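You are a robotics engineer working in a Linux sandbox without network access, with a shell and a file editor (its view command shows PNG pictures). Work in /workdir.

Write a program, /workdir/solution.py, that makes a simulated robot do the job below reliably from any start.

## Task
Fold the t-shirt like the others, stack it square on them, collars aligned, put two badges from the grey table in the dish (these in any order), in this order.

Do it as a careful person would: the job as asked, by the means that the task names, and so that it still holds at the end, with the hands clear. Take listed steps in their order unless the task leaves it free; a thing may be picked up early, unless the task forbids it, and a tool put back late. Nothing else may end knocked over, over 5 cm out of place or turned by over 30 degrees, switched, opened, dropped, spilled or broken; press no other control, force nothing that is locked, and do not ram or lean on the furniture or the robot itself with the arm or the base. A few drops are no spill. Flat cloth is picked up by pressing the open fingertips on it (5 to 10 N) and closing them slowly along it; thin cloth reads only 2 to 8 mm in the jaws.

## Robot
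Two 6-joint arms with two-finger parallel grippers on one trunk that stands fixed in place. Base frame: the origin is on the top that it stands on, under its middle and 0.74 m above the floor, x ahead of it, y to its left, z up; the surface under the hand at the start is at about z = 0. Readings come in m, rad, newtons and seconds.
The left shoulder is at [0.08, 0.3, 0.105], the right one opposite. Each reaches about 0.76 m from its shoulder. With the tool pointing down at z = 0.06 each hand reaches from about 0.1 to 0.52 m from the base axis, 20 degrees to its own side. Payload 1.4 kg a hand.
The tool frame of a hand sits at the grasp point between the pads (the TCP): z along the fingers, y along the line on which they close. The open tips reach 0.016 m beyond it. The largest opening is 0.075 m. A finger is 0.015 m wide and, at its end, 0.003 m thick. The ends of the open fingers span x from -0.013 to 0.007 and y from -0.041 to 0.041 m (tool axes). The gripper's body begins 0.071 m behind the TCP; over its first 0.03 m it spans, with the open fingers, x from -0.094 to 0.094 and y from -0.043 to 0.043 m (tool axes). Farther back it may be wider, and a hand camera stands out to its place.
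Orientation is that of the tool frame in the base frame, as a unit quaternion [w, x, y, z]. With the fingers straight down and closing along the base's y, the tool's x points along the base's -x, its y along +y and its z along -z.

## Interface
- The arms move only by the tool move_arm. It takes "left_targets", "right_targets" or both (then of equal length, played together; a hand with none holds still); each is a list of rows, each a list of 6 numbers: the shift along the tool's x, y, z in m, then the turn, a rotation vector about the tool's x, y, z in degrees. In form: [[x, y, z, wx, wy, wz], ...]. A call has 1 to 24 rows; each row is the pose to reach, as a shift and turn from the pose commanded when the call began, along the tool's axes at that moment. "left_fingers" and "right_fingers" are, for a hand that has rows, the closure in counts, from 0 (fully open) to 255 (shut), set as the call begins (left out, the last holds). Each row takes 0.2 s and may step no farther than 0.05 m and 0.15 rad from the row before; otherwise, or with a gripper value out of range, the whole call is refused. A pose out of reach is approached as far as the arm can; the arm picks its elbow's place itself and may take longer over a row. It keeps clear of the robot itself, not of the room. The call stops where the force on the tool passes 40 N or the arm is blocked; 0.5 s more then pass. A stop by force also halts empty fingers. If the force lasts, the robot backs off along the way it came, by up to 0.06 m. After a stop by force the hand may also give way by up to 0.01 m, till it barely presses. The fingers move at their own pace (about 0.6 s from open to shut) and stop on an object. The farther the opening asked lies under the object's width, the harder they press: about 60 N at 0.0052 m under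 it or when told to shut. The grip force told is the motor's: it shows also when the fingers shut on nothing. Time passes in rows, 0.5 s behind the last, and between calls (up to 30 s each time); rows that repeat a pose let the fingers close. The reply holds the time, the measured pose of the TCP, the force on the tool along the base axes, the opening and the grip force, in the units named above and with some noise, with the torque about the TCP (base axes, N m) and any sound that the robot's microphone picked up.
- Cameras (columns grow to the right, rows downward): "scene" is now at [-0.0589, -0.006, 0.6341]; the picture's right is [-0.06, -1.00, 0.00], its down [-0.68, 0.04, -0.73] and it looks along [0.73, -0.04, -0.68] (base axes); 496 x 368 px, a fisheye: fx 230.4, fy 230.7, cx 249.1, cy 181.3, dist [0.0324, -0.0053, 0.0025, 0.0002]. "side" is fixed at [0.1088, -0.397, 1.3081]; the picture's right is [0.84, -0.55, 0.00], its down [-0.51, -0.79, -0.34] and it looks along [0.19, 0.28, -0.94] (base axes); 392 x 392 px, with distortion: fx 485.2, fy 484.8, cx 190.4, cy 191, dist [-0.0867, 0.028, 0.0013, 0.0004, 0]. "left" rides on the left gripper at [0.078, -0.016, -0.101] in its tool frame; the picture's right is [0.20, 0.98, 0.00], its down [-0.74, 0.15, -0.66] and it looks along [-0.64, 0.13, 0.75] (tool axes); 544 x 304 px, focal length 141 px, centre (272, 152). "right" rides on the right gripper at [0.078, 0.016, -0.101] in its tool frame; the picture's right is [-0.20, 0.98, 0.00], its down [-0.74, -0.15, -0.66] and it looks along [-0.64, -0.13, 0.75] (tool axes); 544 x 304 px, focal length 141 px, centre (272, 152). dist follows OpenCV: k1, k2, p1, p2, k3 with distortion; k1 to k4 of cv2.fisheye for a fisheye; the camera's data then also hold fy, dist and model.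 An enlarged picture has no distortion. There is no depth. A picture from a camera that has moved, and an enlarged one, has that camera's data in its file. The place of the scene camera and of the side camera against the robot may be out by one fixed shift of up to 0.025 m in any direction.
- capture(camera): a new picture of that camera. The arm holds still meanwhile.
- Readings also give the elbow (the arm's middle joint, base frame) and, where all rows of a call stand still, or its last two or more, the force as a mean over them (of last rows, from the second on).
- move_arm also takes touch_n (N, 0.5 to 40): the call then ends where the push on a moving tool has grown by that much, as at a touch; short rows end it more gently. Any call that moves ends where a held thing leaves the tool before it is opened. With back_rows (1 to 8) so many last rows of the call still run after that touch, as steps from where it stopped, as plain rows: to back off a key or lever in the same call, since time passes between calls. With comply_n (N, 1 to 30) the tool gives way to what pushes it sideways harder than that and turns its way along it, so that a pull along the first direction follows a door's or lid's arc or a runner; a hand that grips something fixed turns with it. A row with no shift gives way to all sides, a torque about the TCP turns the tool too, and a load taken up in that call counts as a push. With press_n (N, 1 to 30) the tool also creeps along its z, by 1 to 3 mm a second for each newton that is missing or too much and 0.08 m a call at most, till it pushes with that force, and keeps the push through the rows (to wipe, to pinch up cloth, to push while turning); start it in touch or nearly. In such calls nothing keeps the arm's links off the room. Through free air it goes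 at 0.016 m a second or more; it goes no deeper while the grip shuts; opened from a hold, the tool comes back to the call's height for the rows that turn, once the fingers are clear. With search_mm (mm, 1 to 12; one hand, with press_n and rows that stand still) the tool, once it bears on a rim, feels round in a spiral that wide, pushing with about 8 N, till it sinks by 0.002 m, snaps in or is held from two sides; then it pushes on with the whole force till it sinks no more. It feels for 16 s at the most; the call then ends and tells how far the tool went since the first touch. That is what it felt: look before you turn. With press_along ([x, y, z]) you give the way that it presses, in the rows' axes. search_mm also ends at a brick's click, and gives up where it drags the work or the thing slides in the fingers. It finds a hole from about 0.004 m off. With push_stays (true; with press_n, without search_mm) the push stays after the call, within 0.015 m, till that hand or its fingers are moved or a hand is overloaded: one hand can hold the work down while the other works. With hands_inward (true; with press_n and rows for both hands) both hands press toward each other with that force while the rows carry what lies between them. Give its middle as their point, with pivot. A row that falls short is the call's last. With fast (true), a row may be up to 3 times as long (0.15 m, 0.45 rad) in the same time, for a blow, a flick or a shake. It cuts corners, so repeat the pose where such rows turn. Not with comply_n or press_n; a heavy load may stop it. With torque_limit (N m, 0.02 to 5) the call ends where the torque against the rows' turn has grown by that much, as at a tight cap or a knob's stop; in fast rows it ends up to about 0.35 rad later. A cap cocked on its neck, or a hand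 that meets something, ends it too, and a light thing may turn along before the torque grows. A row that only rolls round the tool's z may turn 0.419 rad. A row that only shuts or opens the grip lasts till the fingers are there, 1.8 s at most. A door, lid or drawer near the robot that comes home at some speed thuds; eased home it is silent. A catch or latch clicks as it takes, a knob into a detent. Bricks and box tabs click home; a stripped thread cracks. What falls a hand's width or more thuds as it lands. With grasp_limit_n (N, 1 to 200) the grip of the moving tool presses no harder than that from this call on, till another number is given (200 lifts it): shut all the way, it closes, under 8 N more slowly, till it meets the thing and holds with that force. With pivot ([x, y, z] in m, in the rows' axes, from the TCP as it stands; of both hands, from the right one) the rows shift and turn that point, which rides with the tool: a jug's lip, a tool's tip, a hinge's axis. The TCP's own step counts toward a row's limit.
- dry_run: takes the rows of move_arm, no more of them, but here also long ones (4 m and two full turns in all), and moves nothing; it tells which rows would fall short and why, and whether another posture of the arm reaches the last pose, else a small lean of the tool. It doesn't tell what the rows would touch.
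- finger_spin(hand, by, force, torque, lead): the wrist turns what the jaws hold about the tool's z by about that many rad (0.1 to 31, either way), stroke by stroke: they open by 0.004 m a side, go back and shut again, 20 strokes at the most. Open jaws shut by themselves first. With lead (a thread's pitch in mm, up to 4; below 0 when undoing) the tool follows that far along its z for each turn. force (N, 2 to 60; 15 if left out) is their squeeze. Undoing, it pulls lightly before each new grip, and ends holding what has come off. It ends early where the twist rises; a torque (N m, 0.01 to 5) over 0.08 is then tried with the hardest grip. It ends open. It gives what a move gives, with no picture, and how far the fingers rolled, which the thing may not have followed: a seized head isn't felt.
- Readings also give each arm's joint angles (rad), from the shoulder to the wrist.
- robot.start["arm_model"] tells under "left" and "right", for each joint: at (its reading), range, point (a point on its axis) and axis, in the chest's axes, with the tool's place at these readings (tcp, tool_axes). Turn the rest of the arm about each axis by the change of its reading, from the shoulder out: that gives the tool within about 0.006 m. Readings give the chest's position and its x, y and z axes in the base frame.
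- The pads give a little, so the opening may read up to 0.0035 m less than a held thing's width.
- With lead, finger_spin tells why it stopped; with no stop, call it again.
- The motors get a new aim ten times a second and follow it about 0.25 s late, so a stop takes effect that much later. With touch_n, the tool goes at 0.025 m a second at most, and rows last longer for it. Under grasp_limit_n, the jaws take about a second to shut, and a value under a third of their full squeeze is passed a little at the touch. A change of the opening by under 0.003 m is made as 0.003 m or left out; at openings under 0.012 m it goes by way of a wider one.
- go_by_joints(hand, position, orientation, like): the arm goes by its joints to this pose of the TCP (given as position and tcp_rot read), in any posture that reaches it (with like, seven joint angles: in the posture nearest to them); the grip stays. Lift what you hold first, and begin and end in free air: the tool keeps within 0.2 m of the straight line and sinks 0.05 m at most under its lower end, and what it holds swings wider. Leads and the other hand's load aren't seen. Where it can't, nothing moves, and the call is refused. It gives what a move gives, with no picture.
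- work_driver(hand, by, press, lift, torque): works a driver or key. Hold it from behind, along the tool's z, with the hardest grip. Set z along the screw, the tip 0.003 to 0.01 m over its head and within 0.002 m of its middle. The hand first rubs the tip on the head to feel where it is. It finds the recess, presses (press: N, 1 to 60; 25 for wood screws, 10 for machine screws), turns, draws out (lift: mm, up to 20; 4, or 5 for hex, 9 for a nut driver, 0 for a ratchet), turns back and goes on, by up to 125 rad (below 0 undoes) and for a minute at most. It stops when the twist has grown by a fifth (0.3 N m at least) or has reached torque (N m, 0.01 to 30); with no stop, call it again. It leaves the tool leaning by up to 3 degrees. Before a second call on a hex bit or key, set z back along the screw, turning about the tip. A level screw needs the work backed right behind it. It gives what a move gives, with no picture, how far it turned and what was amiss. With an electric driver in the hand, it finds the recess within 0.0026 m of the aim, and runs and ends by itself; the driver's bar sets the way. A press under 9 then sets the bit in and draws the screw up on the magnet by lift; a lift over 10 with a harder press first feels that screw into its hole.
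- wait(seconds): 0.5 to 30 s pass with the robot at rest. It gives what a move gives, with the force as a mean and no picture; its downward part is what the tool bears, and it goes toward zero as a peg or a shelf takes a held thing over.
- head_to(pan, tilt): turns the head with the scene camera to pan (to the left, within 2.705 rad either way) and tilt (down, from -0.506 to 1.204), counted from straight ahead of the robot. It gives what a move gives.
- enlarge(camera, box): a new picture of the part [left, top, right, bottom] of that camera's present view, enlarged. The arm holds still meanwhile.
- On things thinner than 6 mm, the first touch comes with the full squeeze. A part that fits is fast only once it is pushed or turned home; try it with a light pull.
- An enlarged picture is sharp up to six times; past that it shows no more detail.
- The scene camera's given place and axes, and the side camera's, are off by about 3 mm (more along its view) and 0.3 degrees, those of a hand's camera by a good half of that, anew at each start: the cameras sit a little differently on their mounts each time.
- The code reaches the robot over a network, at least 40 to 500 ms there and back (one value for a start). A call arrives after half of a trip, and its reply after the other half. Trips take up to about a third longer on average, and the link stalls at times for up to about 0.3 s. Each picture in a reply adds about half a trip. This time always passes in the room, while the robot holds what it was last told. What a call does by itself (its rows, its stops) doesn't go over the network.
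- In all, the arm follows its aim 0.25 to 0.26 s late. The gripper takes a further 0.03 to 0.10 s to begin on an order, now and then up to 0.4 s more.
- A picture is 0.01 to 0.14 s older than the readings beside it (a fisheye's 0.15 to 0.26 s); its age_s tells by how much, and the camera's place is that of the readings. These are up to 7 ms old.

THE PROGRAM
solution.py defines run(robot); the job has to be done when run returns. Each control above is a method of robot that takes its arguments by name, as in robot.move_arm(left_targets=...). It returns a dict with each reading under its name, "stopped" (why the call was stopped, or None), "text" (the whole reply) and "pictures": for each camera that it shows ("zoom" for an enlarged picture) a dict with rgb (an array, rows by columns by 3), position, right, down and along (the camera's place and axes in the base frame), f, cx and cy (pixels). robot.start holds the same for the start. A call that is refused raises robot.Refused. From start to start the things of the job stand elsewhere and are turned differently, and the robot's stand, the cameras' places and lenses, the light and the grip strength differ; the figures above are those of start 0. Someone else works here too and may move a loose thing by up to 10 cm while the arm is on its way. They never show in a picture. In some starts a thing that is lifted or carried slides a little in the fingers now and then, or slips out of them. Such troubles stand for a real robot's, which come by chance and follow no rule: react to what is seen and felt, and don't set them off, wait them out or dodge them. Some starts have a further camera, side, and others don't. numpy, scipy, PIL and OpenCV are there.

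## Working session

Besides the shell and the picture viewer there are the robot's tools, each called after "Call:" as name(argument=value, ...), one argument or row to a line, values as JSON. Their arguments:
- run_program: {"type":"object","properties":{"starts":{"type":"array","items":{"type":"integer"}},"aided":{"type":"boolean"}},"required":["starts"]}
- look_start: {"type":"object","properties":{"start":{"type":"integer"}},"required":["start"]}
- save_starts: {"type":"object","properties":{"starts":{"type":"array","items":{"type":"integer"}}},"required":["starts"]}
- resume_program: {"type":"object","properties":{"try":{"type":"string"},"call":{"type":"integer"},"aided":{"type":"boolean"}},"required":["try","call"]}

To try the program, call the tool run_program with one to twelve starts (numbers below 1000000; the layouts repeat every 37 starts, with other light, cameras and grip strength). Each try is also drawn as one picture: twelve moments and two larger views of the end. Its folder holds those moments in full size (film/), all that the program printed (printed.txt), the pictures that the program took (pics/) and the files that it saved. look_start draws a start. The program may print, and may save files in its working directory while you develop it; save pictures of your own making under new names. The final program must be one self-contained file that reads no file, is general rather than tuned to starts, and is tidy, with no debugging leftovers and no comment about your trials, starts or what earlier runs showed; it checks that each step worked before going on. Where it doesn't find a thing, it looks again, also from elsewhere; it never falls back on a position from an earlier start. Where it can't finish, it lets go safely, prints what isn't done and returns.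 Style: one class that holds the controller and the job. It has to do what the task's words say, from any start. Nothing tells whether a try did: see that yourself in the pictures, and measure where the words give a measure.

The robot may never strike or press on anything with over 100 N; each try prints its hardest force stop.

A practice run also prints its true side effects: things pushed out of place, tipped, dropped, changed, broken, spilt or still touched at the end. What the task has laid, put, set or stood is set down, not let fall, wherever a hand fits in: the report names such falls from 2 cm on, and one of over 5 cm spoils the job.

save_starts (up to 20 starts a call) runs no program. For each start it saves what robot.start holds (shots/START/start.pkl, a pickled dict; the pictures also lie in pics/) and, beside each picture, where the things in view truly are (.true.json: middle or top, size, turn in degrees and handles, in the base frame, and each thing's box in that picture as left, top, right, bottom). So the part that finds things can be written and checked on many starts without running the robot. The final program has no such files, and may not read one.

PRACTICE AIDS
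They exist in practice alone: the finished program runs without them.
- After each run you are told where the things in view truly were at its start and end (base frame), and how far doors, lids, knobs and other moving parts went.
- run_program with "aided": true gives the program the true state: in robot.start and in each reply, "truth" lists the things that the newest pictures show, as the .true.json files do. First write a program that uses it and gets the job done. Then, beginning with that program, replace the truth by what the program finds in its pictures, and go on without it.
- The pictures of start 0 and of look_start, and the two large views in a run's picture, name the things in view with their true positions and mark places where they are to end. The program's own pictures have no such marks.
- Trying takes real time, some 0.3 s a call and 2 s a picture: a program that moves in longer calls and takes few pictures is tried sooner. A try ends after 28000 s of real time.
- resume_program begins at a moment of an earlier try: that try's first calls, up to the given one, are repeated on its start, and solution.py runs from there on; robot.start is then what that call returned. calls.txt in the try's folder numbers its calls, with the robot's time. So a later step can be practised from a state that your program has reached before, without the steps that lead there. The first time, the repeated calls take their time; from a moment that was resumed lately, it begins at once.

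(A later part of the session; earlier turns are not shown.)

```bash
cd /workdir; cat src/c_vision.py src/d_things.py
```

```text
    def calibrate(self):
        """Find the head camera's shift from the bolt holes in the arms' foot plates."""
        pictures, pixels, places = [], [], []
        for side in (1, -1):
            place = np.array([PLATE_HOLES[0], side * PLATE_HOLES[1], 0.0])
            picture = self.close_up(rectangle(place, 0, 0.14, 0.14))
            grey = cv2.GaussianBlur(cv2.cvtColor(picture["rgb"], cv2.COLOR_RGB2GRAY), (0, 0), 1.5)
            bright = grey > np.mean(np.percentile(grey, [15, 60]))
            _, _, stats, centres = cv2.connectedComponentsWithStats(bright.astype(np.uint8))
            holes = [centre for (_, _, width, height, area), centre in zip(stats, centres)
                     if 40 < area < 500 and area > 0.6 * width * height and 0.6 < width / height < 1.6]
            if len(holes) == 4:
                pictures.append(picture)
                pixels.append(np.mean(holes, axis=0) + 0.5)
                places.append(place)

        def misfit(shift):
            errors = [project(picture, place - shift) - pixel for picture, pixel, place in zip(pictures, pixels, places)]
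            return np.concatenate([*errors, 100 * shift])

        self.camera_shift = self.camera_shift + optimize.least_squares(misfit, np.zeros(3)).x

    def find_table(self, pictures):
        """The table's far edge and its two ends, from pictures in which the arms hide different parts."""
        maps = [sample(picture, level(0)) for picture in pictures]
        masks = colours(pictures[0], level(0))
        ignored = morph(masks["cloth"] | masks["blue"], cv2.MORPH_DILATE, 0.02)
        rows, span = np.nonzero(MAP_X > 0.44)[0][::-1], np.abs(MAP_Y) < 0.35
        strength = edge_strength(maps[0][rows][:, span], ignored[rows][:, span])
        first = np.argmax(strength > min(0.07, 0.6 * strength.max()))
        self.table_far = MAP_X[rows[first + np.argmax(strength[first:first + 8])]]
        span = (MAP_X > -0.04) & (MAP_X < self.table_far)
        strength = np.mean([edge_strength(rgb[span].swapaxes(0, 1), ignored[span].T) for rgb in maps], axis=0)
        strength = np.sqrt(strength * (np.abs(MAP_Y) > 0.32))
        apart = int(TABLE_LENGTH / CELL)
        near = ndimage.maximum_filter1d(strength, 15)
        left = np.argmax(near[:-apart] + near[apart:] + 0.3 * (strength[:-apart] + strength[apart:]))
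        self.table_left, self.table_right = MAP_Y[left], MAP_Y[left + apart]

    def find_pile(self, masks, camera, near=None):
        """The pile's (x, y, yaw), with the yaw pointing from the collar to the fold."""
        cloth = solid(masks["cloth"], 0.004) & (GRID[..., 0] < self.table_far + 0.08)
        depth = cv2.distanceTransform(cloth.astype(np.uint8), cv2.DIST_L2, 5) * CELL
        if near is not None:
            depth[np.linalg.norm(GRID - near[:2], axis=-1) > 0.15] = 0
        seeds = []
        while depth.max() > 0.05 and len(seeds) < 16:
            peak = GRID[np.unravel_index(np.argmax(depth), depth.shape)]
            seeds += seeds_at(camera, peak, PILE)
            depth[np.linalg.norm(GRID - peak, axis=-1) < 0.1] = 0
        if not seeds:
            raise RuntimeError("the pile was not found")
        pose = fit_box(cloth, camera, PILE, seeds)[0]
        top = seen_on_table(camera, rectangle(pose, pose[2], 0.9 * PILE[0], 0.9 * PILE[1]) + PILE[2] * Z)
        marks = masks["print"] & filled(top)
        if marks.any():
            towards_fold = bearing(GRID[marks].mean(0) - top.mean(0)[:2])
            pose[2] += np.pi / 2 * np.round(wrap(towards_fold - pose[2]) / (np.pi / 2))
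        return fit_box(cloth, camera, PILE, [pose])

    def find_boxes(self, mask, camera, size):
        """Poses of the things of this size and colour on the table, the clearest first."""
        on_table = ((GRID[..., 0] < self.table_far + 0.03) & (GRID[..., 1] < 0.25)
                    & (GRID[..., 1] > self.table_right - 0.02))
        found = []
        for blob in blobs(morph(mask & on_table, cv2.MORPH_CLOSE, 0.06 * size[0] + 0.002)):
            blob = filled(GRID[blob])
            if 0.5 < blob.sum() * CELL ** 2 / (size[0] * size[1]) < 3.5:
                found.append(fit_box(blob, camera, size, seeds_at(camera, GRID[blob].mean(0), size)))
        return [pose for pose, quality in sorted(found, key=lambda fit: -fit[1]) if quality > 0.6
                and pose[0] < self.table_far and pose[1] > self.table_right]

    def survey(self):
        """Calibrate, find the table and the pile, and choose the planning frame."""
        self.call("head_to", pan=0.0, tilt=HEAD_TILT)
        self.mirror = 1
        self.park(FRONT, FRONT)
        self.scene()
        self.calibrate()
        pictures = [self.keep('survey', self.scene())]
        for stance in ((ACROSS, FRONT), (FRONT, ACROSS)):
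            self.park(*stance)
            pictures.append(self.keep('survey', self.scene()))
        self.find_table(pictures)
        masks = united([colours(picture, level(0)) for picture in pictures])
        pile, quality = self.find_pile(masks, pictures[0]["position"])
        self.note('survey', self.camera_shift, self.table_far, self.table_left, self.table_right, pile, quality)
        if pile[1] < 0:
            self.mirror = -self.mirror
            self.table_left, self.table_right = -self.table_right, -self.table_left
        self.pile = pile * [1, self.mirror, self.mirror]
        self.middle = float(np.clip(self.table_right + 0.41, -0.05, 0.05))
        self.look_at_pile(anew=True)

    def look_at_pile(self, anew=False):
        """Measure the pile near where it is thought to be."""
        views = []
        for left in [BEHIND if self.pile[1] > 0.38 else FRONT] + [ACROSS] * int(self.pile[1] > 0.33):
            self.park(left if left != BEHIND or self.table_left > 0.67 else FRONT)
            picture = self.keep('pile', self.close_up(rectangle(self.pile, 0, 0.42, 0.42) + 0.04 * Z))
            views.append(colours(picture, level(0)))
        masks, camera = united(views), picture["position"]
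        if anew:
            pose, quality = self.find_pile(masks, camera, self.pile)
        else:
            size = (*PILE[:2], PILE[2] + PACKAGE_HEIGHT * self.stacked)
            shifts = [np.r_[reach * heading(angle)[:2], 0] for reach in (0.03, 0.08) for angle in np.arange(5) * 1.26]
            pose, quality = fit_box(solid(masks["cloth"], 0.004), camera, size, [self.pile + shift for shift in shifts])
        self.note('pile seen', pose, quality, self.slabs())
        if quality < 0.3:
            raise RuntimeError("the pile was not seen clearly")
        self.pile = np.array([*pose[:2], wrap(pose[2])])
        return self.pile

    # ---------------------------------------------------------------- the dish and the badges

    def look_at_things(self):
        """Poses of the dish and of the badges on the table, and how many badges lie in the dish."""
        red = blue = np.zeros(GRID.shape[:2], bool)
        area = rectangle([0.29, self.table_right / 2 + 0.11], 0, 0.66, 0.26 - self.table_right)
        for right in (ASIDE, FRONT, ACROSS, BEHIND):
            self.park(FRONT, right)
            picture = self.keep('things', self.close_up(area))
            masks, camera = colours(picture, level(0)), picture["position"]
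            red, blue = red | masks["red"], blue | masks["blue"]
            dishes = self.find_boxes(blue, camera, DISH)
            if dishes:
                self.dish_yaw = dishes[0][2] = self.dish_yaw + wrap(2 * (dishes[0][2] - self.dish_yaw)) / 2
                within = box_shadow(camera, dishes[0], DISH, -0.006)
                badges = self.find_boxes(red & ~within, camera, BADGE)
                marked = morph(red & within, cv2.MORPH_CLOSE, 0.012).sum() * CELL ** 2 / (BADGE[0] * BADGE[1])
                placed = int(marked > 0.4) + int(marked > 1.45)
                self.note('things', dishes[0], [b.round(3).tolist() for b in badges], marked, self.things())
                if len(badges) + placed >= 2:
                    return dishes[0], [self.look_at_badge(badge) for badge in badges], placed
        raise RuntimeError("the dish and the two badges were not all found")

    def look_at_badge(self, badge):
        """The badge's pose from a closer picture, if that shows it."""
        picture = self.close_up(rectangle(badge, 0, 0.2, 0.2))
        found = self.find_boxes(colours(picture, level(0))["red"], picture["position"], BADGE)
        return next((pose for pose in found if distance(pose, badge) < 0.015), badge)

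    def plan_carry(self, thing, goals, holds):
        """The right hand's poses to take a thing and to set it down at one of the goals.

        A hold is (x, y, closing direction, cost) in the thing's own frame.
        """
        choices = []
        for goal, hold, turn, tilt in itertools.product(goals, holds, (0, np.pi), np.arange(-5, 6) * 0.125):
            poses = []
            for place in thing, goal:
                x, y, closing = compose(place, np.array(hold[:3]))
                poses.append((np.array([x, y, TIPS]), about(Z, closing + turn - np.pi / 2) @ about(Y, tilt) @ DOWN))
            (first, first_margin), (last, last_margin) = (self.joints("right", *pose) for pose in poses)
            raised = min(self.joints("right", point + 0.04 * Z, rotation)[1] for point, rotation in poses)
            near = min(self.wrist_radius("right", *pose) for pose in poses)
            twist = wrap(goal[2] - thing[2]) - (last[0] - first[0]) - (first[5] - last[5])
            if min(first_margin, last_margin, raised) > 0.08 and near > 0.165 and abs(twist) < 2:
                choices.append((hold[3] + abs(tilt) + 0.05 * (abs(first[5]) + abs(last[5])), poses))
        for _, (take, put) in sorted(choices, key=lambda choice: choice[0])[:12]:
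            if self.feasible({"right": self.route("right", take) + self.low_way(take, put, 0.04) + [put]}):
                return take, put
        raise RuntimeError("the hand cannot reach the thing and its place")

    def low_way(self, take, put, lift):
        """Poses round the right arm's base that keep a carried thing level, a little above the table."""
        ends = [np.r_[distance(point, self.base("right")), self.azimuth("right", point), point[2] + lift]
                for point, _ in (take, put)]
        rolls = [self.joints("right", *pose)[0] @ [1, 0, 0, 0, 0, -1] for pose in (take, put)]
        turn = Rotation.from_matrix(put[1] @ take[1].T).as_rotvec()[2]
        turn += 2 * np.pi * np.round((rolls[1] - rolls[0] - turn) / (2 * np.pi))
        return [(self.polar("right", *ends[0] + (ends[1] - ends[0]) * share), about(Z, turn * share) @ take[1])
                for share in np.linspace(0, 1, 5)]

    def lower(self, pose):
        """Bring the right hand down to a pose, stopping at a touch; whether it got there."""
        self.move({"right": [self.shifted("right", 0.03 * Z, pose)]}, speed=0.15)
        for _ in range(2):
            try:
                self.move({"right": [pose]}, speed=0.04, touch_n=14)
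            except RuntimeError:
                self.note('touched', self.info('right'))
            if self.position("right")[2] < pose[0][2] + 0.008:
                return True
        return False

    def carry(self, take, put, widths, floor=0.0):
        """Take a thing whose width lies between these two, and set it down; whether all went well."""
        dish = widths[0] < 0.01
        rise = 0.006 * dish - 0.003 * (not dish)
        self.travel({"right": self.shifted("right", 0.05 * Z, take)}, opening=0.04 if dish else FULL_OPENING, height=0.1)
        done = self.lower(self.shifted("right", rise * Z, take))
        if done:
            self.stay(["right"], 1, opening=0.0)
            self.note('took', self.info('right'))
            done = widths[0] < self.gap("right") < widths[1]
        if done:
            rise = self.position("right")[2] - TIPS
            try:
                self.move({"right": self.low_way(take, put, rise + (0.028 if dish else 0.04))}, speed=0.15)
                self.keep('carried', self.close_up(rectangle(put[0], 0, 0.3, 0.3)))
            except RuntimeError as error:
                self.note(error)
                done = False
            done = done and self.gap("right") > widths[0]
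            self.lower(self.shifted("right", (rise + floor) * Z, put) if done else
                       self.reachable("right", at_height(self.position("right"), TIPS + rise), self.rotation("right")))
            self.note('put', self.info('right'))
        self.stay(["right"], 1, opening=min(self.gap("right") + (0.025 if dish else 0.01), FULL_OPENING))
        self.move({"right": [self.shifted("right", 0.07 * Z)]}, speed=0.15)
        return done

    def carry_dish(self, dish, goal):
        holds = [(*(DISH[side % 2] / 2 - 0.005) * heading(side * np.pi / 2)[:2], side * np.pi / 2, 0.15 * (1 - side % 2))
                 for side in range(4)]
        if self.carry(*self.plan_carry(dish, [goal], holds), (0.0003, 0.015)):
            self.dish_yaw = goal[2]

    def carry_badge(self, badge, goals, floor=0.0):
        holds = [(0, 0, np.pi / 2, 0.0), (0, 0, 0.0, 0.6)]
        return self.carry(*self.plan_carry(badge, goals, holds), (0.025, 0.066), floor)

    def free_place(self, thing, size, others):
        """The nearest spot beside the work area where a thing is clear of the others' (place, radius)."""
        spots = GRID[::3, ::3].reshape(-1, 2)
        x, y = spots.T
        radius = np.linalg.norm(spots - self.base("right")[:2], axis=1)
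        free = (radius > 0.21) & (radius < 0.45) & (x > 0.0) & (x < self.table_far - 0.05)
        free &= y > self.table_right + 0.025 + 0.12 * size[0]
        for place, reach in others:
            free &= np.linalg.norm(spots - place[:2], axis=1) > reach + size[0] / 2
        intrusion = np.maximum(y + size[0] / 2 + 0.01 - (self.middle - WORK_WIDTH / 2), 0)
        return spots[np.argmin(np.where(free, np.linalg.norm(spots - thing[:2], axis=1) + 10 * intrusion, np.inf))]

    def in_the_way(self, thing, size):
        corners = rectangle(thing, thing[2], *size[:2])
        return corners[:, 1].max() > self.middle - WORK_WIDTH / 2 + 0.02 and corners[:, 0].max() > 0.11

    def clear_table(self):
        """Set the badges and the dish aside where they are in the shirt's way."""
        for _ in range(9):
            dish, badges, _ = self.look_at_things()
            crowded = self.in_the_way(dish, DISH)
            berth = self.free_place(np.array([0.2, dish[1]]), DISH, []) if crowded else dish
            movers = [badge for badge in badges
                      if self.in_the_way(badge, BADGE) or crowded and distance(badge, berth) < 0.11]
            if movers:
                others = [(badge, 0.065) for badge in badges if badge is not movers[0]]
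                spot = self.free_place(movers[0], BADGE, others + [(dish, 0.09), (berth, 0.09)])
                self.carry_badge(movers[0], [np.r_[spot, yaw] for yaw in (0, np.pi)])
            elif crowded:
                if self.dish_home is None:
                    self.dish_home = dish
                self.carry_dish(dish, np.r_[berth, dish[2] - wrap(4 * dish[2]) / 4])
            else:
                return
        raise RuntimeError("the table could not be cleared")

    def return_dish(self):
        """Put the dish back where it stood."""
        for _ in range(6):
            dish, badges, _ = self.look_at_things()
            home = self.dish_home
            if home is None or distance(dish, home) < 0.02 and abs(wrap(dish[2] - home[2])) < 0.2:
                self.dish_home = None
                return
            blocking = [badge for badge in badges if distance(badge, home) < 0.1]
            if blocking:
                others = [(badge, 0.065) for badge in badges if badge is not blocking[0]]
                spot = self.free_place(blocking[0], BADGE, others + [(dish, 0.09), (home, 0.09)])
                self.carry_badge(blocking[0], [np.r_[spot, yaw] for yaw in (0, np.pi)])
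            else:
                self.carry_dish(dish, home)
        raise RuntimeError("the dish did not get back to its place")

    def put_badges(self):
        """Set the badges in the dish, side by side."""
        for _ in range(8):
            dish, badges, placed = self.look_at_things()
            if not badges:
                return
            spot = dish[:2] + (-0.024 if placed else 0.024) * heading(dish[2])[:2]
            self.carry_badge(badges[0], [np.r_[spot, dish[2] + yaw] for yaw in (np.pi / 2, -np.pi / 2)], floor=0.006)
        raise RuntimeError("the badges did not get into the dish")
```

```bash
cd /workdir; cat src/e_pile.py src/f_cloth.py src/dev_tail.py src/x1.py src/x3.py; cat dev/lib.py dev/m.py
```

```text
    # ---------------------------------------------------------------- the pile

    @staticmethod
    def strokes():
        """The arcs along which two fingertips can steer the pile, in the pile's own frame.

        Each has the fingers' (x, y, direction of push), the pile's poses on the way, and a cost.
        """
        contacts, courses, costs = [], [], []
        for side, slant, bend in itertools.product(range(4), np.arange(-4, 5) * 0.1,
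                                                   (0, 0.8, -0.8, 1.8, -1.8, 3, -3, 5, -5, 7, -7)):
            normal, depth = side * np.pi / 2, PILE[side % 2] / 2 + PILE_MARGIN
            offset = -depth * np.tan(slant) - 0.006 * bend
            if abs(offset) < 0.052:
                contact = np.clip(offset, -0.044, 0.044) * heading(normal + np.pi / 2) - (depth + 0.004) * heading(normal)
                turns = bend * 0.02 * np.arange(23)
                steps = 0.02 * np.exp(1j * (normal + slant + (turns[1:] + turns[:-1]) / 2))
                course = np.r_[0, np.cumsum(steps)]
                contacts.append([*contact[:2], normal])
                courses.append(np.c_[course.real, course.imag, turns])
                costs.append(slant ** 2 + 0.003 * bend ** 2)
        return np.array(contacts), np.array(courses), np.array(costs)

    def can_push(self, piles, contacts, blocked):
        """Along each course of the pile, up to where the table is free and the hand has room."""
        rim = np.array([[x, y, 0] for x in (-1, 0, 1) for y in (-1, 0, 1) if x or y])
        free = piles[..., 0] < self.table_far - 0.09
        for point in rim * (np.array(PILE) / 2 + PILE_MARGIN):
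            column, row = np.moveaxis(cells(compose(piles, point)).astype(int), -1, 0)
            free &= ~blocked[np.clip(row, 0, len(MAP_X) - 1), np.clip(column, 0, len(MAP_Y) - 1)]
        free[..., :2] = True
        x, y, normal = np.moveaxis(compose(piles, compose(contacts, np.array([-0.044, 0, 0]))), -1, 0)
        base = self.base("left")
        radius, azimuth = np.hypot(x - base[0], y - base[1]), np.arctan2(y - base[1], x - base[0])
        free &= y + 0.052 < self.table_left
        free &= (radius > 0.165) & (radius < 0.53) & (np.abs(wrap(normal - azimuth + np.pi)) < 1.93)
        free &= (x > 0.075) | (y > 0.45)
        return np.logical_and.accumulate(free, axis=-1)

    def plan_push(self, goal, slack, blocked, banned):
        """The first stroke (contact, course) of the shortest series that takes the pile to the goal."""
        contacts, courses, costs = self.strokes()
        states, firsts, spent = self.pile[None], None, np.zeros(1)
        for _ in range(6):
            piles = compose(states[:, None, None], courses)
            possible = self.can_push(piles, contacts[:, None], blocked)
            possible[..., 0] = False
            if firsts is None:
                possible[:, [any(np.allclose(contact, ban, atol=0.02) for ban in banned) for contact in contacts]] = False
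            state, stroke, step = np.nonzero(possible)
            if not len(state):
                break
            states, spent = piles[possible], spent[state] + costs[stroke] + 0.02 * step
            firsts = np.c_[stroke, step] if firsts is None else firsts[state]
            errors = np.c_[states[:, :2] - goal[:2], wrap(states[:, 2] - goal[2])]
            misses = np.linalg.norm(errors / slack, axis=1)
            if misses.min() < 0.7:
                stroke, step = firsts[np.argmin(np.where(misses < 0.7, misses + spent, np.inf))]
                return contacts[stroke], courses[stroke, :step + 1]
            order = np.argsort(np.linalg.norm(errors * [1, 1, 0.15], axis=1) + 0.03 * spent)[:40000]
            distinct = np.unique(np.round(states[order] / [0.03, 0.03, 0.25]), axis=0, return_index=True)[1]
            kept = order[np.sort(distinct)[:120]]
            states, firsts, spent = states[kept], firsts[kept], spent[kept]
        raise RuntimeError("no way was found to slide the pile")

    def push_pile(self, contact, course):
        """Push with both fingertips against one side, their straight edges ahead; False if the arm cannot."""
        places = compose(compose(self.pile, course), contact)
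        places = places[np.unique(np.linspace(0, len(places) - 1, 7).astype(int))]

        def touching(place, back=0.0):
            forward, across = heading(place[2]), heading(place[2] + np.pi / 2)
            for lean in np.arange(0.1, -0.16, -0.05):
                point, rotation = self.gripping("left", at_height(place, TIPS) - back * forward, across,
                                                lean * forward - Z, forward)
                if self.wall_gap("left", point, rotation) > 0.005 and self.wrist_radius("left", point, rotation) > 0.165:
                    break
            return point + (0.04 * abs(rotation[2, 1]) + 0.008) * Z, rotation

        start, end = touching(places[0], 0.02), touching(places[-1], 0.015)
        above = self.shifted("left", 0.07 * Z, start)
        path = [touching(place) for place in places]
        if not self.feasible({"left": self.route("left", above) + [start] + path + [end]}):
            return False
        self.note('push', contact, course[-1], [self.wrist_angles('left', *path[k]).round(2).tolist() for k in (0, -1)])
        self.travel({"left": above}, opening=FULL_OPENING)
        self.move({"left": [start]}, speed=0.1)
        if self.position("left")[2] > start[0][2] + 0.012:
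            self.move({"left": [above]})
            return True
        self.note(self.info('left'))
        self.move({"left": path}, speed=0.1)
        self.note(self.info('left'))
        self.pile = compose(self.pile, course[-1])
        self.move({"left": [end, self.shifted("left", 0.08 * Z, end)]})
        return True

    def shift_pile(self, goal, slack, keep_off=None):
        """Bring the pile to within the slack (x, y, yaw) of a pose, looking after each stroke."""
        blocked = (GRID[..., 1] > self.table_left + 0.01) | (GRID[..., 0] < 0.0)
        blocked |= (GRID[..., 0] < 0.105) & (GRID[..., 1] < 0.41)
        if keep_off is not None:
            blocked |= keep_off
        for _ in range(9):
            pile = self.look_at_pile()
            if np.linalg.norm(np.r_[pile[:2] - goal[:2], wrap(pile[2] - goal[2])] / slack) < 1:
                return
            if self.pile_home is None:
                self.pile_home = pile
            banned = []
            while True:
                contact, course = self.plan_push(goal, slack, blocked, banned)
                if self.push_pile(contact, course):
                    break
                self.note('banned', contact)
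                banned.append(contact)
        raise RuntimeError("the pile did not get to its place")

    # ---------------------------------------------------------------- handling cloth

    def look_at_shirt(self, z=0.004):
        """Map masks of the shirt and of its print."""
        self.park()
        picture = self.keep('shirt', self.close_up(rectangle([0.33, self.middle], 0, 0.56, 0.7)))
        masks = colours(picture, level(z))
        camera = picture["position"] - z * Z
        cloth = masks["cloth"] & ~box_shadow(camera, self.pile, (*PILE[:2], PILE[2] - z), PILE_MARGIN)
        parts = blobs(solid(cloth & (GRID[..., 0] < self.table_far + 0.03), 0.004))
        if not parts or parts[0].sum() * CELL ** 2 < 0.008:
            raise RuntimeError("the shirt was not found")
        return parts[0], masks["print"] & parts[0]

    def pinch(self, grips, opening=0.04):
        """Press the open fingertips on the cloth and close them, for each hand at its pose."""
        self.travel({hand: self.shifted(hand, 0.05 * Z, pose) for hand, pose in grips.items()},
                    opening=opening, height=0.12)
        for wider in (0.012, 0.024, None):
            self.move({hand: [pose] for hand, pose in grips.items()}, speed=0.15)
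            self.stay(grips, 5, press_n=6)
            self.stay(grips, 1, opening=0.0)
            self.note('pinch', *[self.info(hand) for hand in grips])
            grips = {hand: pose for hand, pose in grips.items() if not self.holds(hand)}
            if not grips:
                return
            if wider:
                self.move({hand: [self.shifted(hand, 0.03 * Z, pose)] for hand, pose in grips.items()},
                          opening=opening + wider)
        raise RuntimeError("the fingers caught no cloth")

    def holds(self, hand):
        return 0.0004 < self.gap(hand) < 0.02

    def release(self, hands=HANDS, back=0.0):
        """Let go of the cloth and draw the fingers out of it."""
        self.stay(hands, 1, opening=0.028)
        out = {hand: self.shifted(hand, -back * self.rotation(hand)[:, 2] + 0.005 * Z) for hand in hands}
        self.move({hand: [pose, self.shifted(hand, 0.07 * Z, pose)] for hand, pose in out.items()}, speed=0.24)

    def corner_grips(self, middle, yaw, width, leans, forward=0.0):
        """Poses of both hands astride the two ends of an edge that lies across the yaw.

        The hands lean in from the sides to keep clear of each other, and may be tipped forward.
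        """
        along, across = heading(yaw), heading(yaw + np.pi / 2)
        tip = about(across, -forward)
        return {hand: self.gripping(hand, middle + SIDE[hand] * width / 2 * across, tip @ along,
                                    tip @ (-SIDE[hand] * np.sin(lean) * across - np.cos(lean) * Z),
                                    SIDE[hand] * across - 0.3 * along) for hand, lean in zip(HANDS, leans)}

    def carry_cloth(self, poses, speed=0.15):
        """Move both hands through pairs of poses, and check that they still hold the cloth."""
        self.move({hand: [pair[hand] for pair in poses] for hand in HANDS}, speed)
        if not all(self.holds(hand) for hand in HANDS):
            raise RuntimeError("the cloth slipped out of the fingers")

    @staticmethod
    def measure_folded(mask):
        """Middle, yaw, length and width of a folded shirt that lies roughly along x."""
        points = GRID[mask]
        best = None
        for yaw in np.arange(-0.4, 0.4, 0.01):
            axes = about(Z, yaw)[:2, :2]
            low, high = np.percentile(points @ axes, [1, 99], axis=0)
            if best is None or np.prod(high - low) < np.prod(best[2]):
                best = at_height(axes @ (low + high) / 2, 0), yaw, high - low
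        return best[0], best[1], *(best[2] / 0.98)

    def stack(self):
        """Lift the folded shirt by the corners of its fold and draw it onto the pile."""
        middle, yaw, length, width = self.measure_folded(self.look_at_shirt(0.012)[0])
        self.note('package', middle, yaw, length, width)
        inset, span, leans = 0.018, width - 0.036, (0.2, 0.7)
        edge = middle + (length / 2 - inset) * heading(yaw)
        self.pinch(self.corner_grips(edge + (TIPS + 0.002) * Z, yaw, span, leans), opening=0.05)
        span += 0.008
        self.carry_cloth([self.corner_grips(edge - back * heading(yaw) + z * Z, yaw, span, leans, forward)
                          for back, z, forward in ((0.01, 0.1, 0.1), (0.06, 0.19, 0.3), (0.12, 0.3, 0.5))])
        self.keep('hang', self.close_up([[0.3, y, z] for y in (-0.2, 0.35) for z in (0, 0.4)]))

        def over_pile(ahead, z, forward):
            spot = at_height(self.pile, PILE[2] + z) + ahead * heading(self.pile[2])
            return self.corner_grips(spot, self.pile[2], span, leans, forward)

        near, far = -PILE[0] / 2 - PILE_MARGIN, length / 2 - inset
        self.carry_cloth([over_pile(near - 0.015, 0.24, 0.5), over_pile(near - 0.015, 0.19, 0.4)])
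        self.keep('hang', self.close_up([[0.3, y, z] for y in (0.0, 0.45) for z in (0, 0.35)]))
        self.carry_cloth([over_pile(near + 0.06, 0.155, 0.3), over_pile(near + 0.14, 0.095, 0.1),
                          over_pile(far, TIPS + 0.008, 0.0)], speed=0.12)
        self.note('laid', self.info('left'), self.info('right'))
        self.keep('laid', self.close_up(rectangle(self.pile, 0, 0.36, 0.36) + 0.06 * Z))
        self.release(back=0.02)
        self.stacked = True

import time, pickle
class Dev(ShirtJob):
    def __init__(self,robot):
        super().__init__(robot);self.t0=time.time();self.n=0
        if 'left_position' not in self.state: self.call('wait',seconds=0.5)
        self.calls=0
    def call(self,control,**a):
        self.calls=getattr(self,'calls',0)+1
        return super().call(control,**a)
    def note(self,*a):
        a=[np.round(x,3).tolist() if isinstance(x,(np.ndarray,float,np.floating)) else x for x in a]
        with open('log.txt','a') as f: print('[%5.0f|%5.0f|%3d]'%(self.state['time_s'],time.time()-self.t0,self.calls),*a,file=f)
    def info(self,h):
        s=self.state;r=self.real(h)
        return '%s p%s f%s gap%.4f'%(h[0],self.position(h).round(3).tolist(),s[r+'_force'],s[r+'_finger_gap'])
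    def true(self,name): return [t for t in self.state.get('truth',[]) if t['name']==name]
    def memory(self): return {k:v for k,v in self.__dict__.items() if k not in('robot','state','t0','n','calls')}
    def keep(self,tag,pic,**extra):
        self.n+=1
        cv2.imwrite('k%02d_%s.jpg'%(self.n,tag),pic['rgb'][:,:,::-1],[1,92])
        pickle.dump((dict(pic),{k:v for k,v in self.state.items() if k!='pictures'},self.memory(),extra),open('k%02d_%s.pkl'%(self.n,tag),'wb'))
        return pic
    def slabs(self):
        T=sorted(self.true('folded yellow t-shirt'),key=lambda t:t['centre'][2]);m=self.mirror
        return [(t['centre'][0],m*t['centre'][1],round(m*float(wrap(np.radians(t['yaw']-90))),2)) for t in T]
    def shirt(self):
        T=self.true('yellow t-shirt')
        return T and (np.array(T[0]['own_corners']+[T[0]['neck']])*[1,self.mirror,1]).round(2).tolist()
    def things(self):
        m=self.mirror
        return [(t['name'][0],t['centre'][0],m*t['centre'][1],t['centre'][2],round(m*float(wrap(np.radians(t['yaw']))),2)) for t in self.true('dish')+self.true('badge')]
def run(robot):
    c=Dev(robot);c.call('head_to',pan=0.0,tilt=HEAD_TILT);c.park(FRONT,FRONT);c.scene();c.calibrate();c.find_table(c.scene())
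    c.pile=np.array([0.264,0.234,0]);c.middle=-0.04
    try:
        c.shift_pile(np.array([0.365,0.22,0]),[0.03,0.03,0.25],morph(c.look_at_shirt(0.012)[0],cv2.MORPH_DILATE,0.02))
        c.stack();c.look_at_pile();c.keep('side',c.placed(c.call('capture',camera='side')['pictures']['side'],0));c.note(c.shirt(),c.true('yellow t-shirt'))
        c.shift_pile(c.pile_home,[0.025,0.025,0.25]);c.note(c.shirt())
    except RuntimeError as e: c.note('failed',e)
def run(robot):
    c=Dev(robot)
    try:
        c.survey();c.clear_table();c.note('cleared');c.return_dish();c.note('returned');c.put_badges();c.note('done')
    except RuntimeError as e: c.note('failed',e)
import sys,pickle,glob,os,numpy as np,cv2,importlib.util
sp=importlib.util.spec_from_file_location('sol','/workdir/solution.py');S=importlib.util.module_from_spec(sp);sp.loader.exec_module(S)
def load(f): return pickle.load(open(f,'rb'))
def show(ims,cols,out='a',q=88):
    ims=[np.clip(i,0,255).astype(np.uint8) for i in ims];H=max(i.shape[0] for i in ims);W=max(i.shape[1] for i in ims)
    ims=[np.pad(i,((0,H-i.shape[0]),(0,W-i.shape[1]),(0,0))) for i in ims]
    while len(ims)%cols: ims.append(ims[0]*0)
    cv2.imwrite('/workdir/v/%s.jpg'%out,np.vstack([np.hstack(ims[i:i+cols]) for i in range(0,len(ims),cols)])[:,:,::-1],[1,q])
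def label(im,t):
    im=np.ascontiguousarray(np.clip(im,0,255).astype(np.uint8));cv2.putText(im,str(t),(3,13),0,0.45,(255,255,255));return im
def job(state,mem=None):
    class R: start=state;Refused=KeyError
    c=S.ShirtJob(R);c.note=lambda *a:None;c.keep=lambda t,p,**k:p
    if mem: c.__dict__.update(mem)
    return c
#!/usr/bin/env python3
import sys,glob,cv2,numpy as np,os
# usage: m.py out cols height files...
out,cols,H=sys.argv[1],int(sys.argv[2]),int(sys.argv[3])
fs=sys.argv[4:]
ims=[]
for f in fs:
    im=cv2.imread(f);s=H/im.shape[0];im=cv2.resize(im,None,fx=s,fy=s,interpolation=cv2.INTER_AREA if s<1 else cv2.INTER_CUBIC)
    cv2.putText(im,os.path.basename(f)[:-4],(3,14),0,0.45,(255,255,255),1);ims.append(im)
rows=[np.hstack(ims[i:i+cols]) for i in range(0,len(ims),cols)]
W=max(r.shape[1] for r in rows)
cv2.imwrite('/workdir/v/'+out+'.jpg',np.vstack([np.pad(r,((0,0),(0,W-r.shape[1]),(0,0))) for r in rows]),[1,88])
```

```bash
cd /workdir; cat dev/x15.py dev/x11.py dev/e20.py dev/e22.py
```

```text
def outline(c,tag,yc=-0.06):
    p=dict(c.look_table(tag,yc));p['position']=np.array(p['position'])-[0.012,0.004,0]
    im=ortho(p,0.08,0.56,-0.36,0.132,0.002,0.006).astype(float)
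    m=((im[...,0]+im[...,1])/2>1.6*im[...,2]+10)&(im[...,1]>0.55*im[...,0])
    m=cv2.morphologyEx(m.astype(np.uint8),cv2.MORPH_OPEN,np.ones((3,3)))
    n,lab,st,_=cv2.connectedComponentsWithStats(m);i,j=np.nonzero(lab==1+np.argmax(st[1:,4]))
    return np.c_[0.56-0.002*i,0.132-0.002*j]
def nip2(c,poses,opening=0.035,force=6):
    for k in range(3):
        c.move({h:[(p+[0,0,0.06],R)] for h,(p,R) in poses.items()},fingers={h:255*(1-opening/0.075) for h in poses},speed=0.3,fast=True)
        c.move({h:[(p,R)] for h,(p,R) in poses.items()},speed=0.15)
        c.still(list(poses),5,press_n=force);c.still(list(poses),1,fingers=255);c.log('nip',*[c.info(h) for h in poses])
        poses={h:v for h,v in poses.items() if c.gap(h)<0.0004}
        if not poses: return
        opening+=0.012
    raise StopIteration('nip')
def leg(c,pts,yc,W,speed=0.2,**kw):
    ps=[two(c,x,yc,W,z,t,d) for x,z,t,d in pts];return c.move({h:[p[h] for p in ps] for h in HANDS},speed=speed,**kw)
def clear(c):
    c.move({h:[(c.pos(h)+[0,0.005*SIDE[h],0.1],c.rot(h))] for h in HANDS},speed=0.24)
    paths={}
    for h in HANDS:
        az=0.15 if h=='left' else -0.9;p=c.polar(h,0.28,az,0.18)
        paths[h]=[(q,c.orient(h,q,c.azim(h,q),0.2)) for q in c.arc(h,c.pos(h),p,4)+[p]]
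    c.move(paths,speed=0.4,fast=True)
def tang(c,h,p,tilt,dyaw=0):
    p=np.array(p,float);return p,c.fix(h,p,c.orient(h,p,c.azim(h,p)+dyaw,tilt))
def reach(c,poses):
    c.move({h:[(a,c.orient(h,a,c.azim(h,a),0.4)) for a in c.arc(h,c.pos(h),p+[0,0,0.1],3)] for h,(p,R) in poses.items()},speed=0.4,fast=True)
def swing(c,ends,heights,speed=0.15):
    paths={}
    for h,(b,R1) in ends.items():
        a,R0=c.pos(h),c.rot(h);rv=Rot.from_matrix(R1@R0.T).as_rotvec()
        paths[h]=[(a+(b-a)*(1-np.cos(np.pi*s))/2+[0,0,heights[h]*np.sin(np.pi*s)],Rot.from_rotvec(rv*s).as_matrix()@R0) for s in np.linspace(0,1,7)[1:]]
    c.move(paths,speed=speed)
def approach(c,poses):
    return {h:[(a,c.fix(h,a,rz(c.azim(h,a)-c.azim(h,p))@R)) for a in c.arc(h,c.pos(h),p+[0,0,0.07],4)]+[(p+[0,0,0.06],R),(p,R)] for h,(p,R) in poses.items()}
def squeeze(paths,d=0.006):
    u=unit(paths['left'][-1][0]-paths['right'][-1][0])
    return {h:[(p-SIDE[h]*u*d,R) for p,R in v] for h,v in paths.items()}
def grip(c,h,p,z,closing,cam=None):
    p=np.array(p,float);z=unit(z);y=np.array(closing,float);y=unit(y-z*(y@z))
    Rs=[np.c_[np.cross(k*y,z),k*y,z] for k in (1,-1)]
    if cam is None: R=min(Rs,key=lambda R:abs(c.ik(h,p,R)[0][5]))
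    else: R=max(Rs,key=lambda R:R[:,0]@cam)
    return p,c.fix(h,p,R)
def inward(h,a,fwd=0.0): return about([0,1,0],-fwd)@np.array([0,-SIDE[h]*np.sin(a),-np.cos(a)])
def sides(c,P):
    x0=np.percentile(P[:,0],0.5)
    B=P[(P[:,0]>x0+0.06)&(P[:,0]<x0+0.16)];yc=(B[:,1].max()+B[:,1].min())/2
    for s in (-1,1):
        v=s*(P[:,1]-yc);S=P[(P[:,0]>0.38)&(v>0.1)];vs=s*(S[:,1]-yc);vm=min(vs.max(),0.24);tip=S[vs>vm-0.025]
        far=np.array([tip[:,0].mean(),yc+s*(vm-0.018),0.024])
        Hm=P[P[:,0]<x0+0.06];vh=(s*(Hm[:,1]-yc)).max();xh=Hm[s*(Hm[:,1]-yc)>vh-0.04][:,0].min()
        near=np.array([xh+0.022,yc+s*(vh-0.011),0.024]);tn=0.65 if s<0 else 0.2
        poses={'right':tang(c,'right',far,0.5),'left':tang(c,'left',near,tn)};c.log(far,near)
        reach(c,poses);nip2(c,poses,0.04)
        ends={};hs={}
        for h,t in (('right',0.5),('left',tn)):
            p=poses[h][0].copy();r=s*(p[1]-yc)-0.095;p[1]-=s*(2*r-0.02);p[2]=0.032;hs[h]=0.7*r
            ends[h]=(p,c.fix(h,p,about([s,0,0],0.35 if h=='right' else 0)@(c.orient(h,p,c.azim(h,poses[h][0]),t))))
        swing(c,ends,hs);c.log('laid',c.info('left'),c.info('right'));c.still(HANDS,1,fingers=170);clear(c)
        P=outline(c,'side');c.log([(x,P[np.abs(P[:,0]-x)<0.005,1].min().round(3),P[np.abs(P[:,0]-x)<0.005,1].max().round(3)) for x in (0.18,0.25,0.32,0.4,0.48)])
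    return P
def dry(c,poses):
    a={}
    for h,ps in poses.items():
        p0,R0=c.pos(h),c.rot(h)
        a[h+'_targets']=[[float(v) for v in np.r_[R0.T@(np.array(p)-p0),np.degrees(Rot.from_matrix(R0.T@R).as_rotvec())]] for p,R in ps]
    r=c.robot.dry_run(**a);t=r['text']
    import re
    if 'fall short' not in t: return 'ok'
    return ('O' if 'other arm' in t else 'B' if 'body' in t else 'R')+'%.0f'%(1000*max(float(x) for x in re.findall(r'short by ([\d.]+) m',t)))
def two(c,x,yc,W,z,tilt,dyaw=0):
    out={}
    for h in HANDS:
        p=np.array([x,yc+SIDE[h]*W/2,z]);az=c.azim(h,p)
        out[h]=(p,c.fix(h,p,about([np.sin(az),-np.cos(az),0],tilt)@c.orient(h,p,az+dyaw*SIDE[h],0)))
    return out
def job(c):
    yc=-0.05;Y=np.pi/2
    c.look_table('s',yc);o=c.own()
    pts={'left':np.r_[o[0][:2]+[-0.008,-0.016],0.024],'right':np.r_[o[1][:2]+[-0.012,0.018],0.024]}
    nip2(c,{h:(p,c.level(h,p,Y)) for h,p in pts.items()},0.04)
    c.keep('L',c.cap('left'));c.keep('R',c.cap('right'))
    W=np.linalg.norm(c.pos('left')-c.pos('right'))+0.005
    leg(c,[(0.45,0.15,0.2,0),(0.50,0.50,0.9,0)],yc,W,speed=0.24,hold=1);x=0.155
    leg(c,[(0.59,0.47,0.9,0),(0.57,0.38,0.9,0),(0.30,0.11,0.5,0.2),(x+0.05,0.05,0.4,0.5),(x,0.04,0.4,0.6)],yc,W);c.look_table('laid',yc)
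    c.still(HANDS,1,fingers=170);clear(c)
    P=sides(c,outline(c,'o'))
    x0=np.percentile(P[:,0],0.5);x1=np.percentile(P[:,0],99.5);xp=x0+0.008
    Hm=P[np.abs(P[:,0]-x0-0.03)<0.015];yl,yr=Hm[:,1].max(),Hm[:,1].min();W=yl-yr-0.045;yc=(yl+yr)/2;c.log(x0,x1,yl,yr)
    best=None
    for al,ar in ((0.55,0.4),(0.7,0.4),(0.7,0.3),(0.85,0.3),(0.85,0.15),(0.7,0.55),(1.0,0.15)):
        poses={h:grip(c,h,[xp,yc+SIDE[h]*W/2,0.026],inward(h,a),[1,0,0]) for h,a in zip(HANDS,(al,ar))}
        r=dry(c,squeeze(approach(c,poses)));c.log(al,ar,r)
        if r=='ok' and best is None: best=poses
    if best is None: return
    c.move({h:v[:-2] for h,v in approach(c,best).items()},speed=0.4,fast=True);nip2(c,best,0.05)
    fold=x1-0.222;xe=2*fold-xp-0.025
    swing(c,{h:grip(c,h,[xe,yc+SIDE[h]*W/2,0.05],inward(h,0.6),[1,0,0],best[h][1][:,0]) for h in HANDS},{h:0.11 for h in HANDS});c.look_table('over',yc)
    c.still(HANDS,1,fingers=150);clear(c)
    P=outline(c,'half');c.log(np.percentile(P,[0.5,99.5],axis=0))
def run(robot):
    c=X(robot)
    try: job(c)
    except StopIteration as e: c.log('gave up',e)
def slabs(c,tag):
    c.cap('scene');T=sorted([t for t in c.state['truth'] if t['name'].startswith('folded')],key=lambda t:t['centre'][2])
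    c.log(tag,[(t['centre'][:2],t['yaw']) for t in T],c.info('left'));return T
def pile(c):
    h='left';c.head(0.9,0.7);T=slabs(c,'start');p=np.array(T[-1]['centre']);a=np.radians(T[-1]['yaw']);lat=np.array([np.cos(a),np.sin(a),0]);ax=np.array([lat[1],-lat[0],0])
    v={0.475:0,0.49:1,0.51:2,0.53:3};v=v[min(v,key=lambda k:abs(k-p[1]))];c.log('variant',v)
    if v<2:
        q=np.r_[p[:2],0.062+0.022];_,R=grip(c,h,q,[0,0,-1],lat)
        c.move({h:[(q+[0,0,0.06],R),(q,R)]},fingers={h:0});c.still([h],5,press_n=(4,10)[v]);slabs(c,'pressed')
        c.move({h:[(c.pos(h)+0.08*lat,c.rot(h))]},speed=0.08,press_n=(4,10)[v]);slabs(c,'dragged')
        c.move({h:[(c.pos(h),rz(0.4)@c.rot(h))]},speed=0.08,press_n=(4,10)[v]);slabs(c,'turned')
        c.keep('s',c.zoom('scene',[100,60,400,360]))
        c.move({h:[(c.pos(h)+[0,0,0.06],c.rot(h))]});slabs(c,'left')
    else:
        lean=(0.45,0.0)[v-2];z=-ax*0+lat*np.sin(lean)*-1+[0,0,-np.cos(lean)]
        q=np.r_[p[:2],0.024]+lat*0.13;_,R=grip(c,h,q,z,ax)
        c.move({h:[(np.r_[c.pos(h)[:2],0.16],c.rot(h)),(q+[0,0,0.12],R),(q,R)]},fingers={h:0});slabs(c,'down')
        c.keep('s',c.zoom('scene',[100,60,400,360]))
        c.move({h:[(q-lat*0.06,R)]},speed=0.08);slabs(c,'pushed')
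        c.keep('s',c.cap('left'))
        c.move({h:[(q-lat*0.14,R)]},speed=0.12);slabs(c,'pushed')
        c.move({h:[(q-lat*0.12,R),(q-lat*0.12+[0,0,0.1],R)]});slabs(c,'left')
def fold(c):
    P=outline(c,'strip')
    x0=np.percentile(P[:,0],0.5);x1=np.percentile(P[:,0],99.5);xp=x1-0.018
    Hm=P[np.abs(P[:,0]-x1+0.035)<0.01];yl,yr=Hm[:,1].max(),Hm[:,1].min();W=min(yl-yr,0.19)-0.035;yc=(yl+yr)/2;c.log(x0,x1,yl,yr)
    G=lambda x,z,a=0.55,f=0.0,w=W:{h:grip(c,h,[x,yc+SIDE[h]*w/2,z],inward(h,a,f),about([0,1,0],-f)@[1,0,0],[-0.3,SIDE[h],0]) for h in HANDS}
    def go(pts,speed=0.15,**kw):
        ps=[G(*a) for a in pts];c.move({h:[p[h] for p in ps] for h in HANDS},speed=speed,**kw)
    best=G(xp,0.026,0.7);c.log(dry(c,squeeze(approach(c,best))),[best[h][1][:,1].round(2) for h in HANDS])
    c.move({h:v[:-2] for h,v in approach(c,best).items()},speed=0.4,fast=True);nip2(c,best,0.04)
    c.keep('L',c.cap('left'));w=W+0.008
    go([(0.52,0.12,0.6,0.3,w),(0.51,0.25,0.6,0.7,w)]);P=outline(c,'up');xh=np.percentile(P[:,0],0.5);c.log('hem',xh)
    xe=xh-0.047+0.02
    go([(xe+0.17,0.20,0.5,0.9,w),(xe+0.07,0.125,0.45,1.0,w),(xe,0.06,0.4,1.0,w)]);c.look_table('down',yc)
    c.still(HANDS,1,fingers=170);c.move({h:[(c.pos(h)-c.rot(h)[:,2]*0.03,c.rot(h))] for h in HANDS});clear(c)
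    P=outline(c,'half');c.log(np.percentile(P,[0.5,99.5],axis=0))
def run(robot):
    c=X(robot)
    try: pile(c) if c.state['time_s']<5 else fold(c)
    except StopIteration as e: c.log('gave up',e)
```

```bash
cd /workdir; ls runs/025_start34 runs/009_start34 runs/027_start34 runs/037_start34 | head -100; python3 dev/m.py a 4 360 runs/025_start34/k*.jpg; python3 dev/m.py b 4 360 runs/009_start34/k*.jpg
```

```text
runs/009_start34:
calls.txt
film
film.png
k01_ss.pkl
k01_ss.png
k02_laid.pkl
k02_laid.png
k03_free.pkl
k03_free.png
k04_side.pkl
k04_side.png
k05_L.pkl
k05_L.png
k06_R.pkl
k06_R.png
log.txt
pics
printed.txt
solution.py

runs/025_start34:
calls.txt
film
film.png
k01_s.pkl
k01_s.png
k02_L.pkl
k02_L.png
k03_R.pkl
k03_R.png
k04_laid.pkl
k04_laid.png
k05_o.pkl
k05_o.png
k06_side.pkl
k06_side.png
k07_side.pkl
k07_side.png
k08_over.pkl
k08_over.png
k09_half.pkl
k09_half.png
log.txt
pics
printed.txt
solution.py

runs/027_start34:
calls.txt
film
film.png
k01_strip.pkl
k01_strip.png
k02_L.pkl
k02_L.png
k03_up.pkl
k03_up.png
k04_down.pkl
k04_down.png
k05_half.pkl
k05_half.png
log.txt
pics
printed.txt
solution.py

runs/037_start34:
calls.txt
film
film.png
k01_shirt.jpg
k01_shirt.pkl
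k02_pile.jpg
k02_pile.pkl
k03_pile.jpg
k03_pile.pkl
k04_pile.jpg
k04_pile.pkl
k05_pile.jpg
k05_pile.pkl
k06_pile.jpg
k06_pile.pkl
k07_pile.jpg
k07_pile.pkl
k08_shirt.jpg
k08_shirt.pkl
k09_hang.jpg
k09_hang.pkl
k10_hang.jpg
k10_hang.pkl
k11_laid.jpg
k11_laid.pkl
k12_pile.jpg
k12_pile.pkl
k13_side.jpg
k13_side.pkl
k14_pile.jpg
k14_pile.pkl
k15_pile.jpg[ WARN:0@0.009] global loadsave.cpp:275 findDecoder imread_('runs/025_start34/k*.jpg'): can't open/read file: check file path/integrity
Traceback (most recent call last):
  File "/workdir/dev/m.py", line 8, in <module>
    im=cv2.imread(f);s=H/im.shape[0];im=cv2.resize(im,None,fx=s,fy=s,interpolation=cv2.INTER_AREA if s<1 else cv2.INTER_CUBIC)
                         ^^^^^^^^
AttributeError: 'NoneType' object has no attribute 'shape'
[ WARN:0@0.007] global loadsave.cpp:275 findDecoder imread_('runs/009_start34/k*.jpg'): can't open/read file: check file path/integrity
Traceback (most recent call last):
  File "/workdir/dev/m.py", line 8, in <module>
    im=cv2.imread(f);s=H/im.shape[0];im=cv2.resize(im,None,fx=s,fy=s,interpolation=cv2.INTER_AREA if s<1 else cv2.INTER_CUBIC)
                         ^^^^^^^^
AttributeError: 'NoneType' object has no attribute 'shape'
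```

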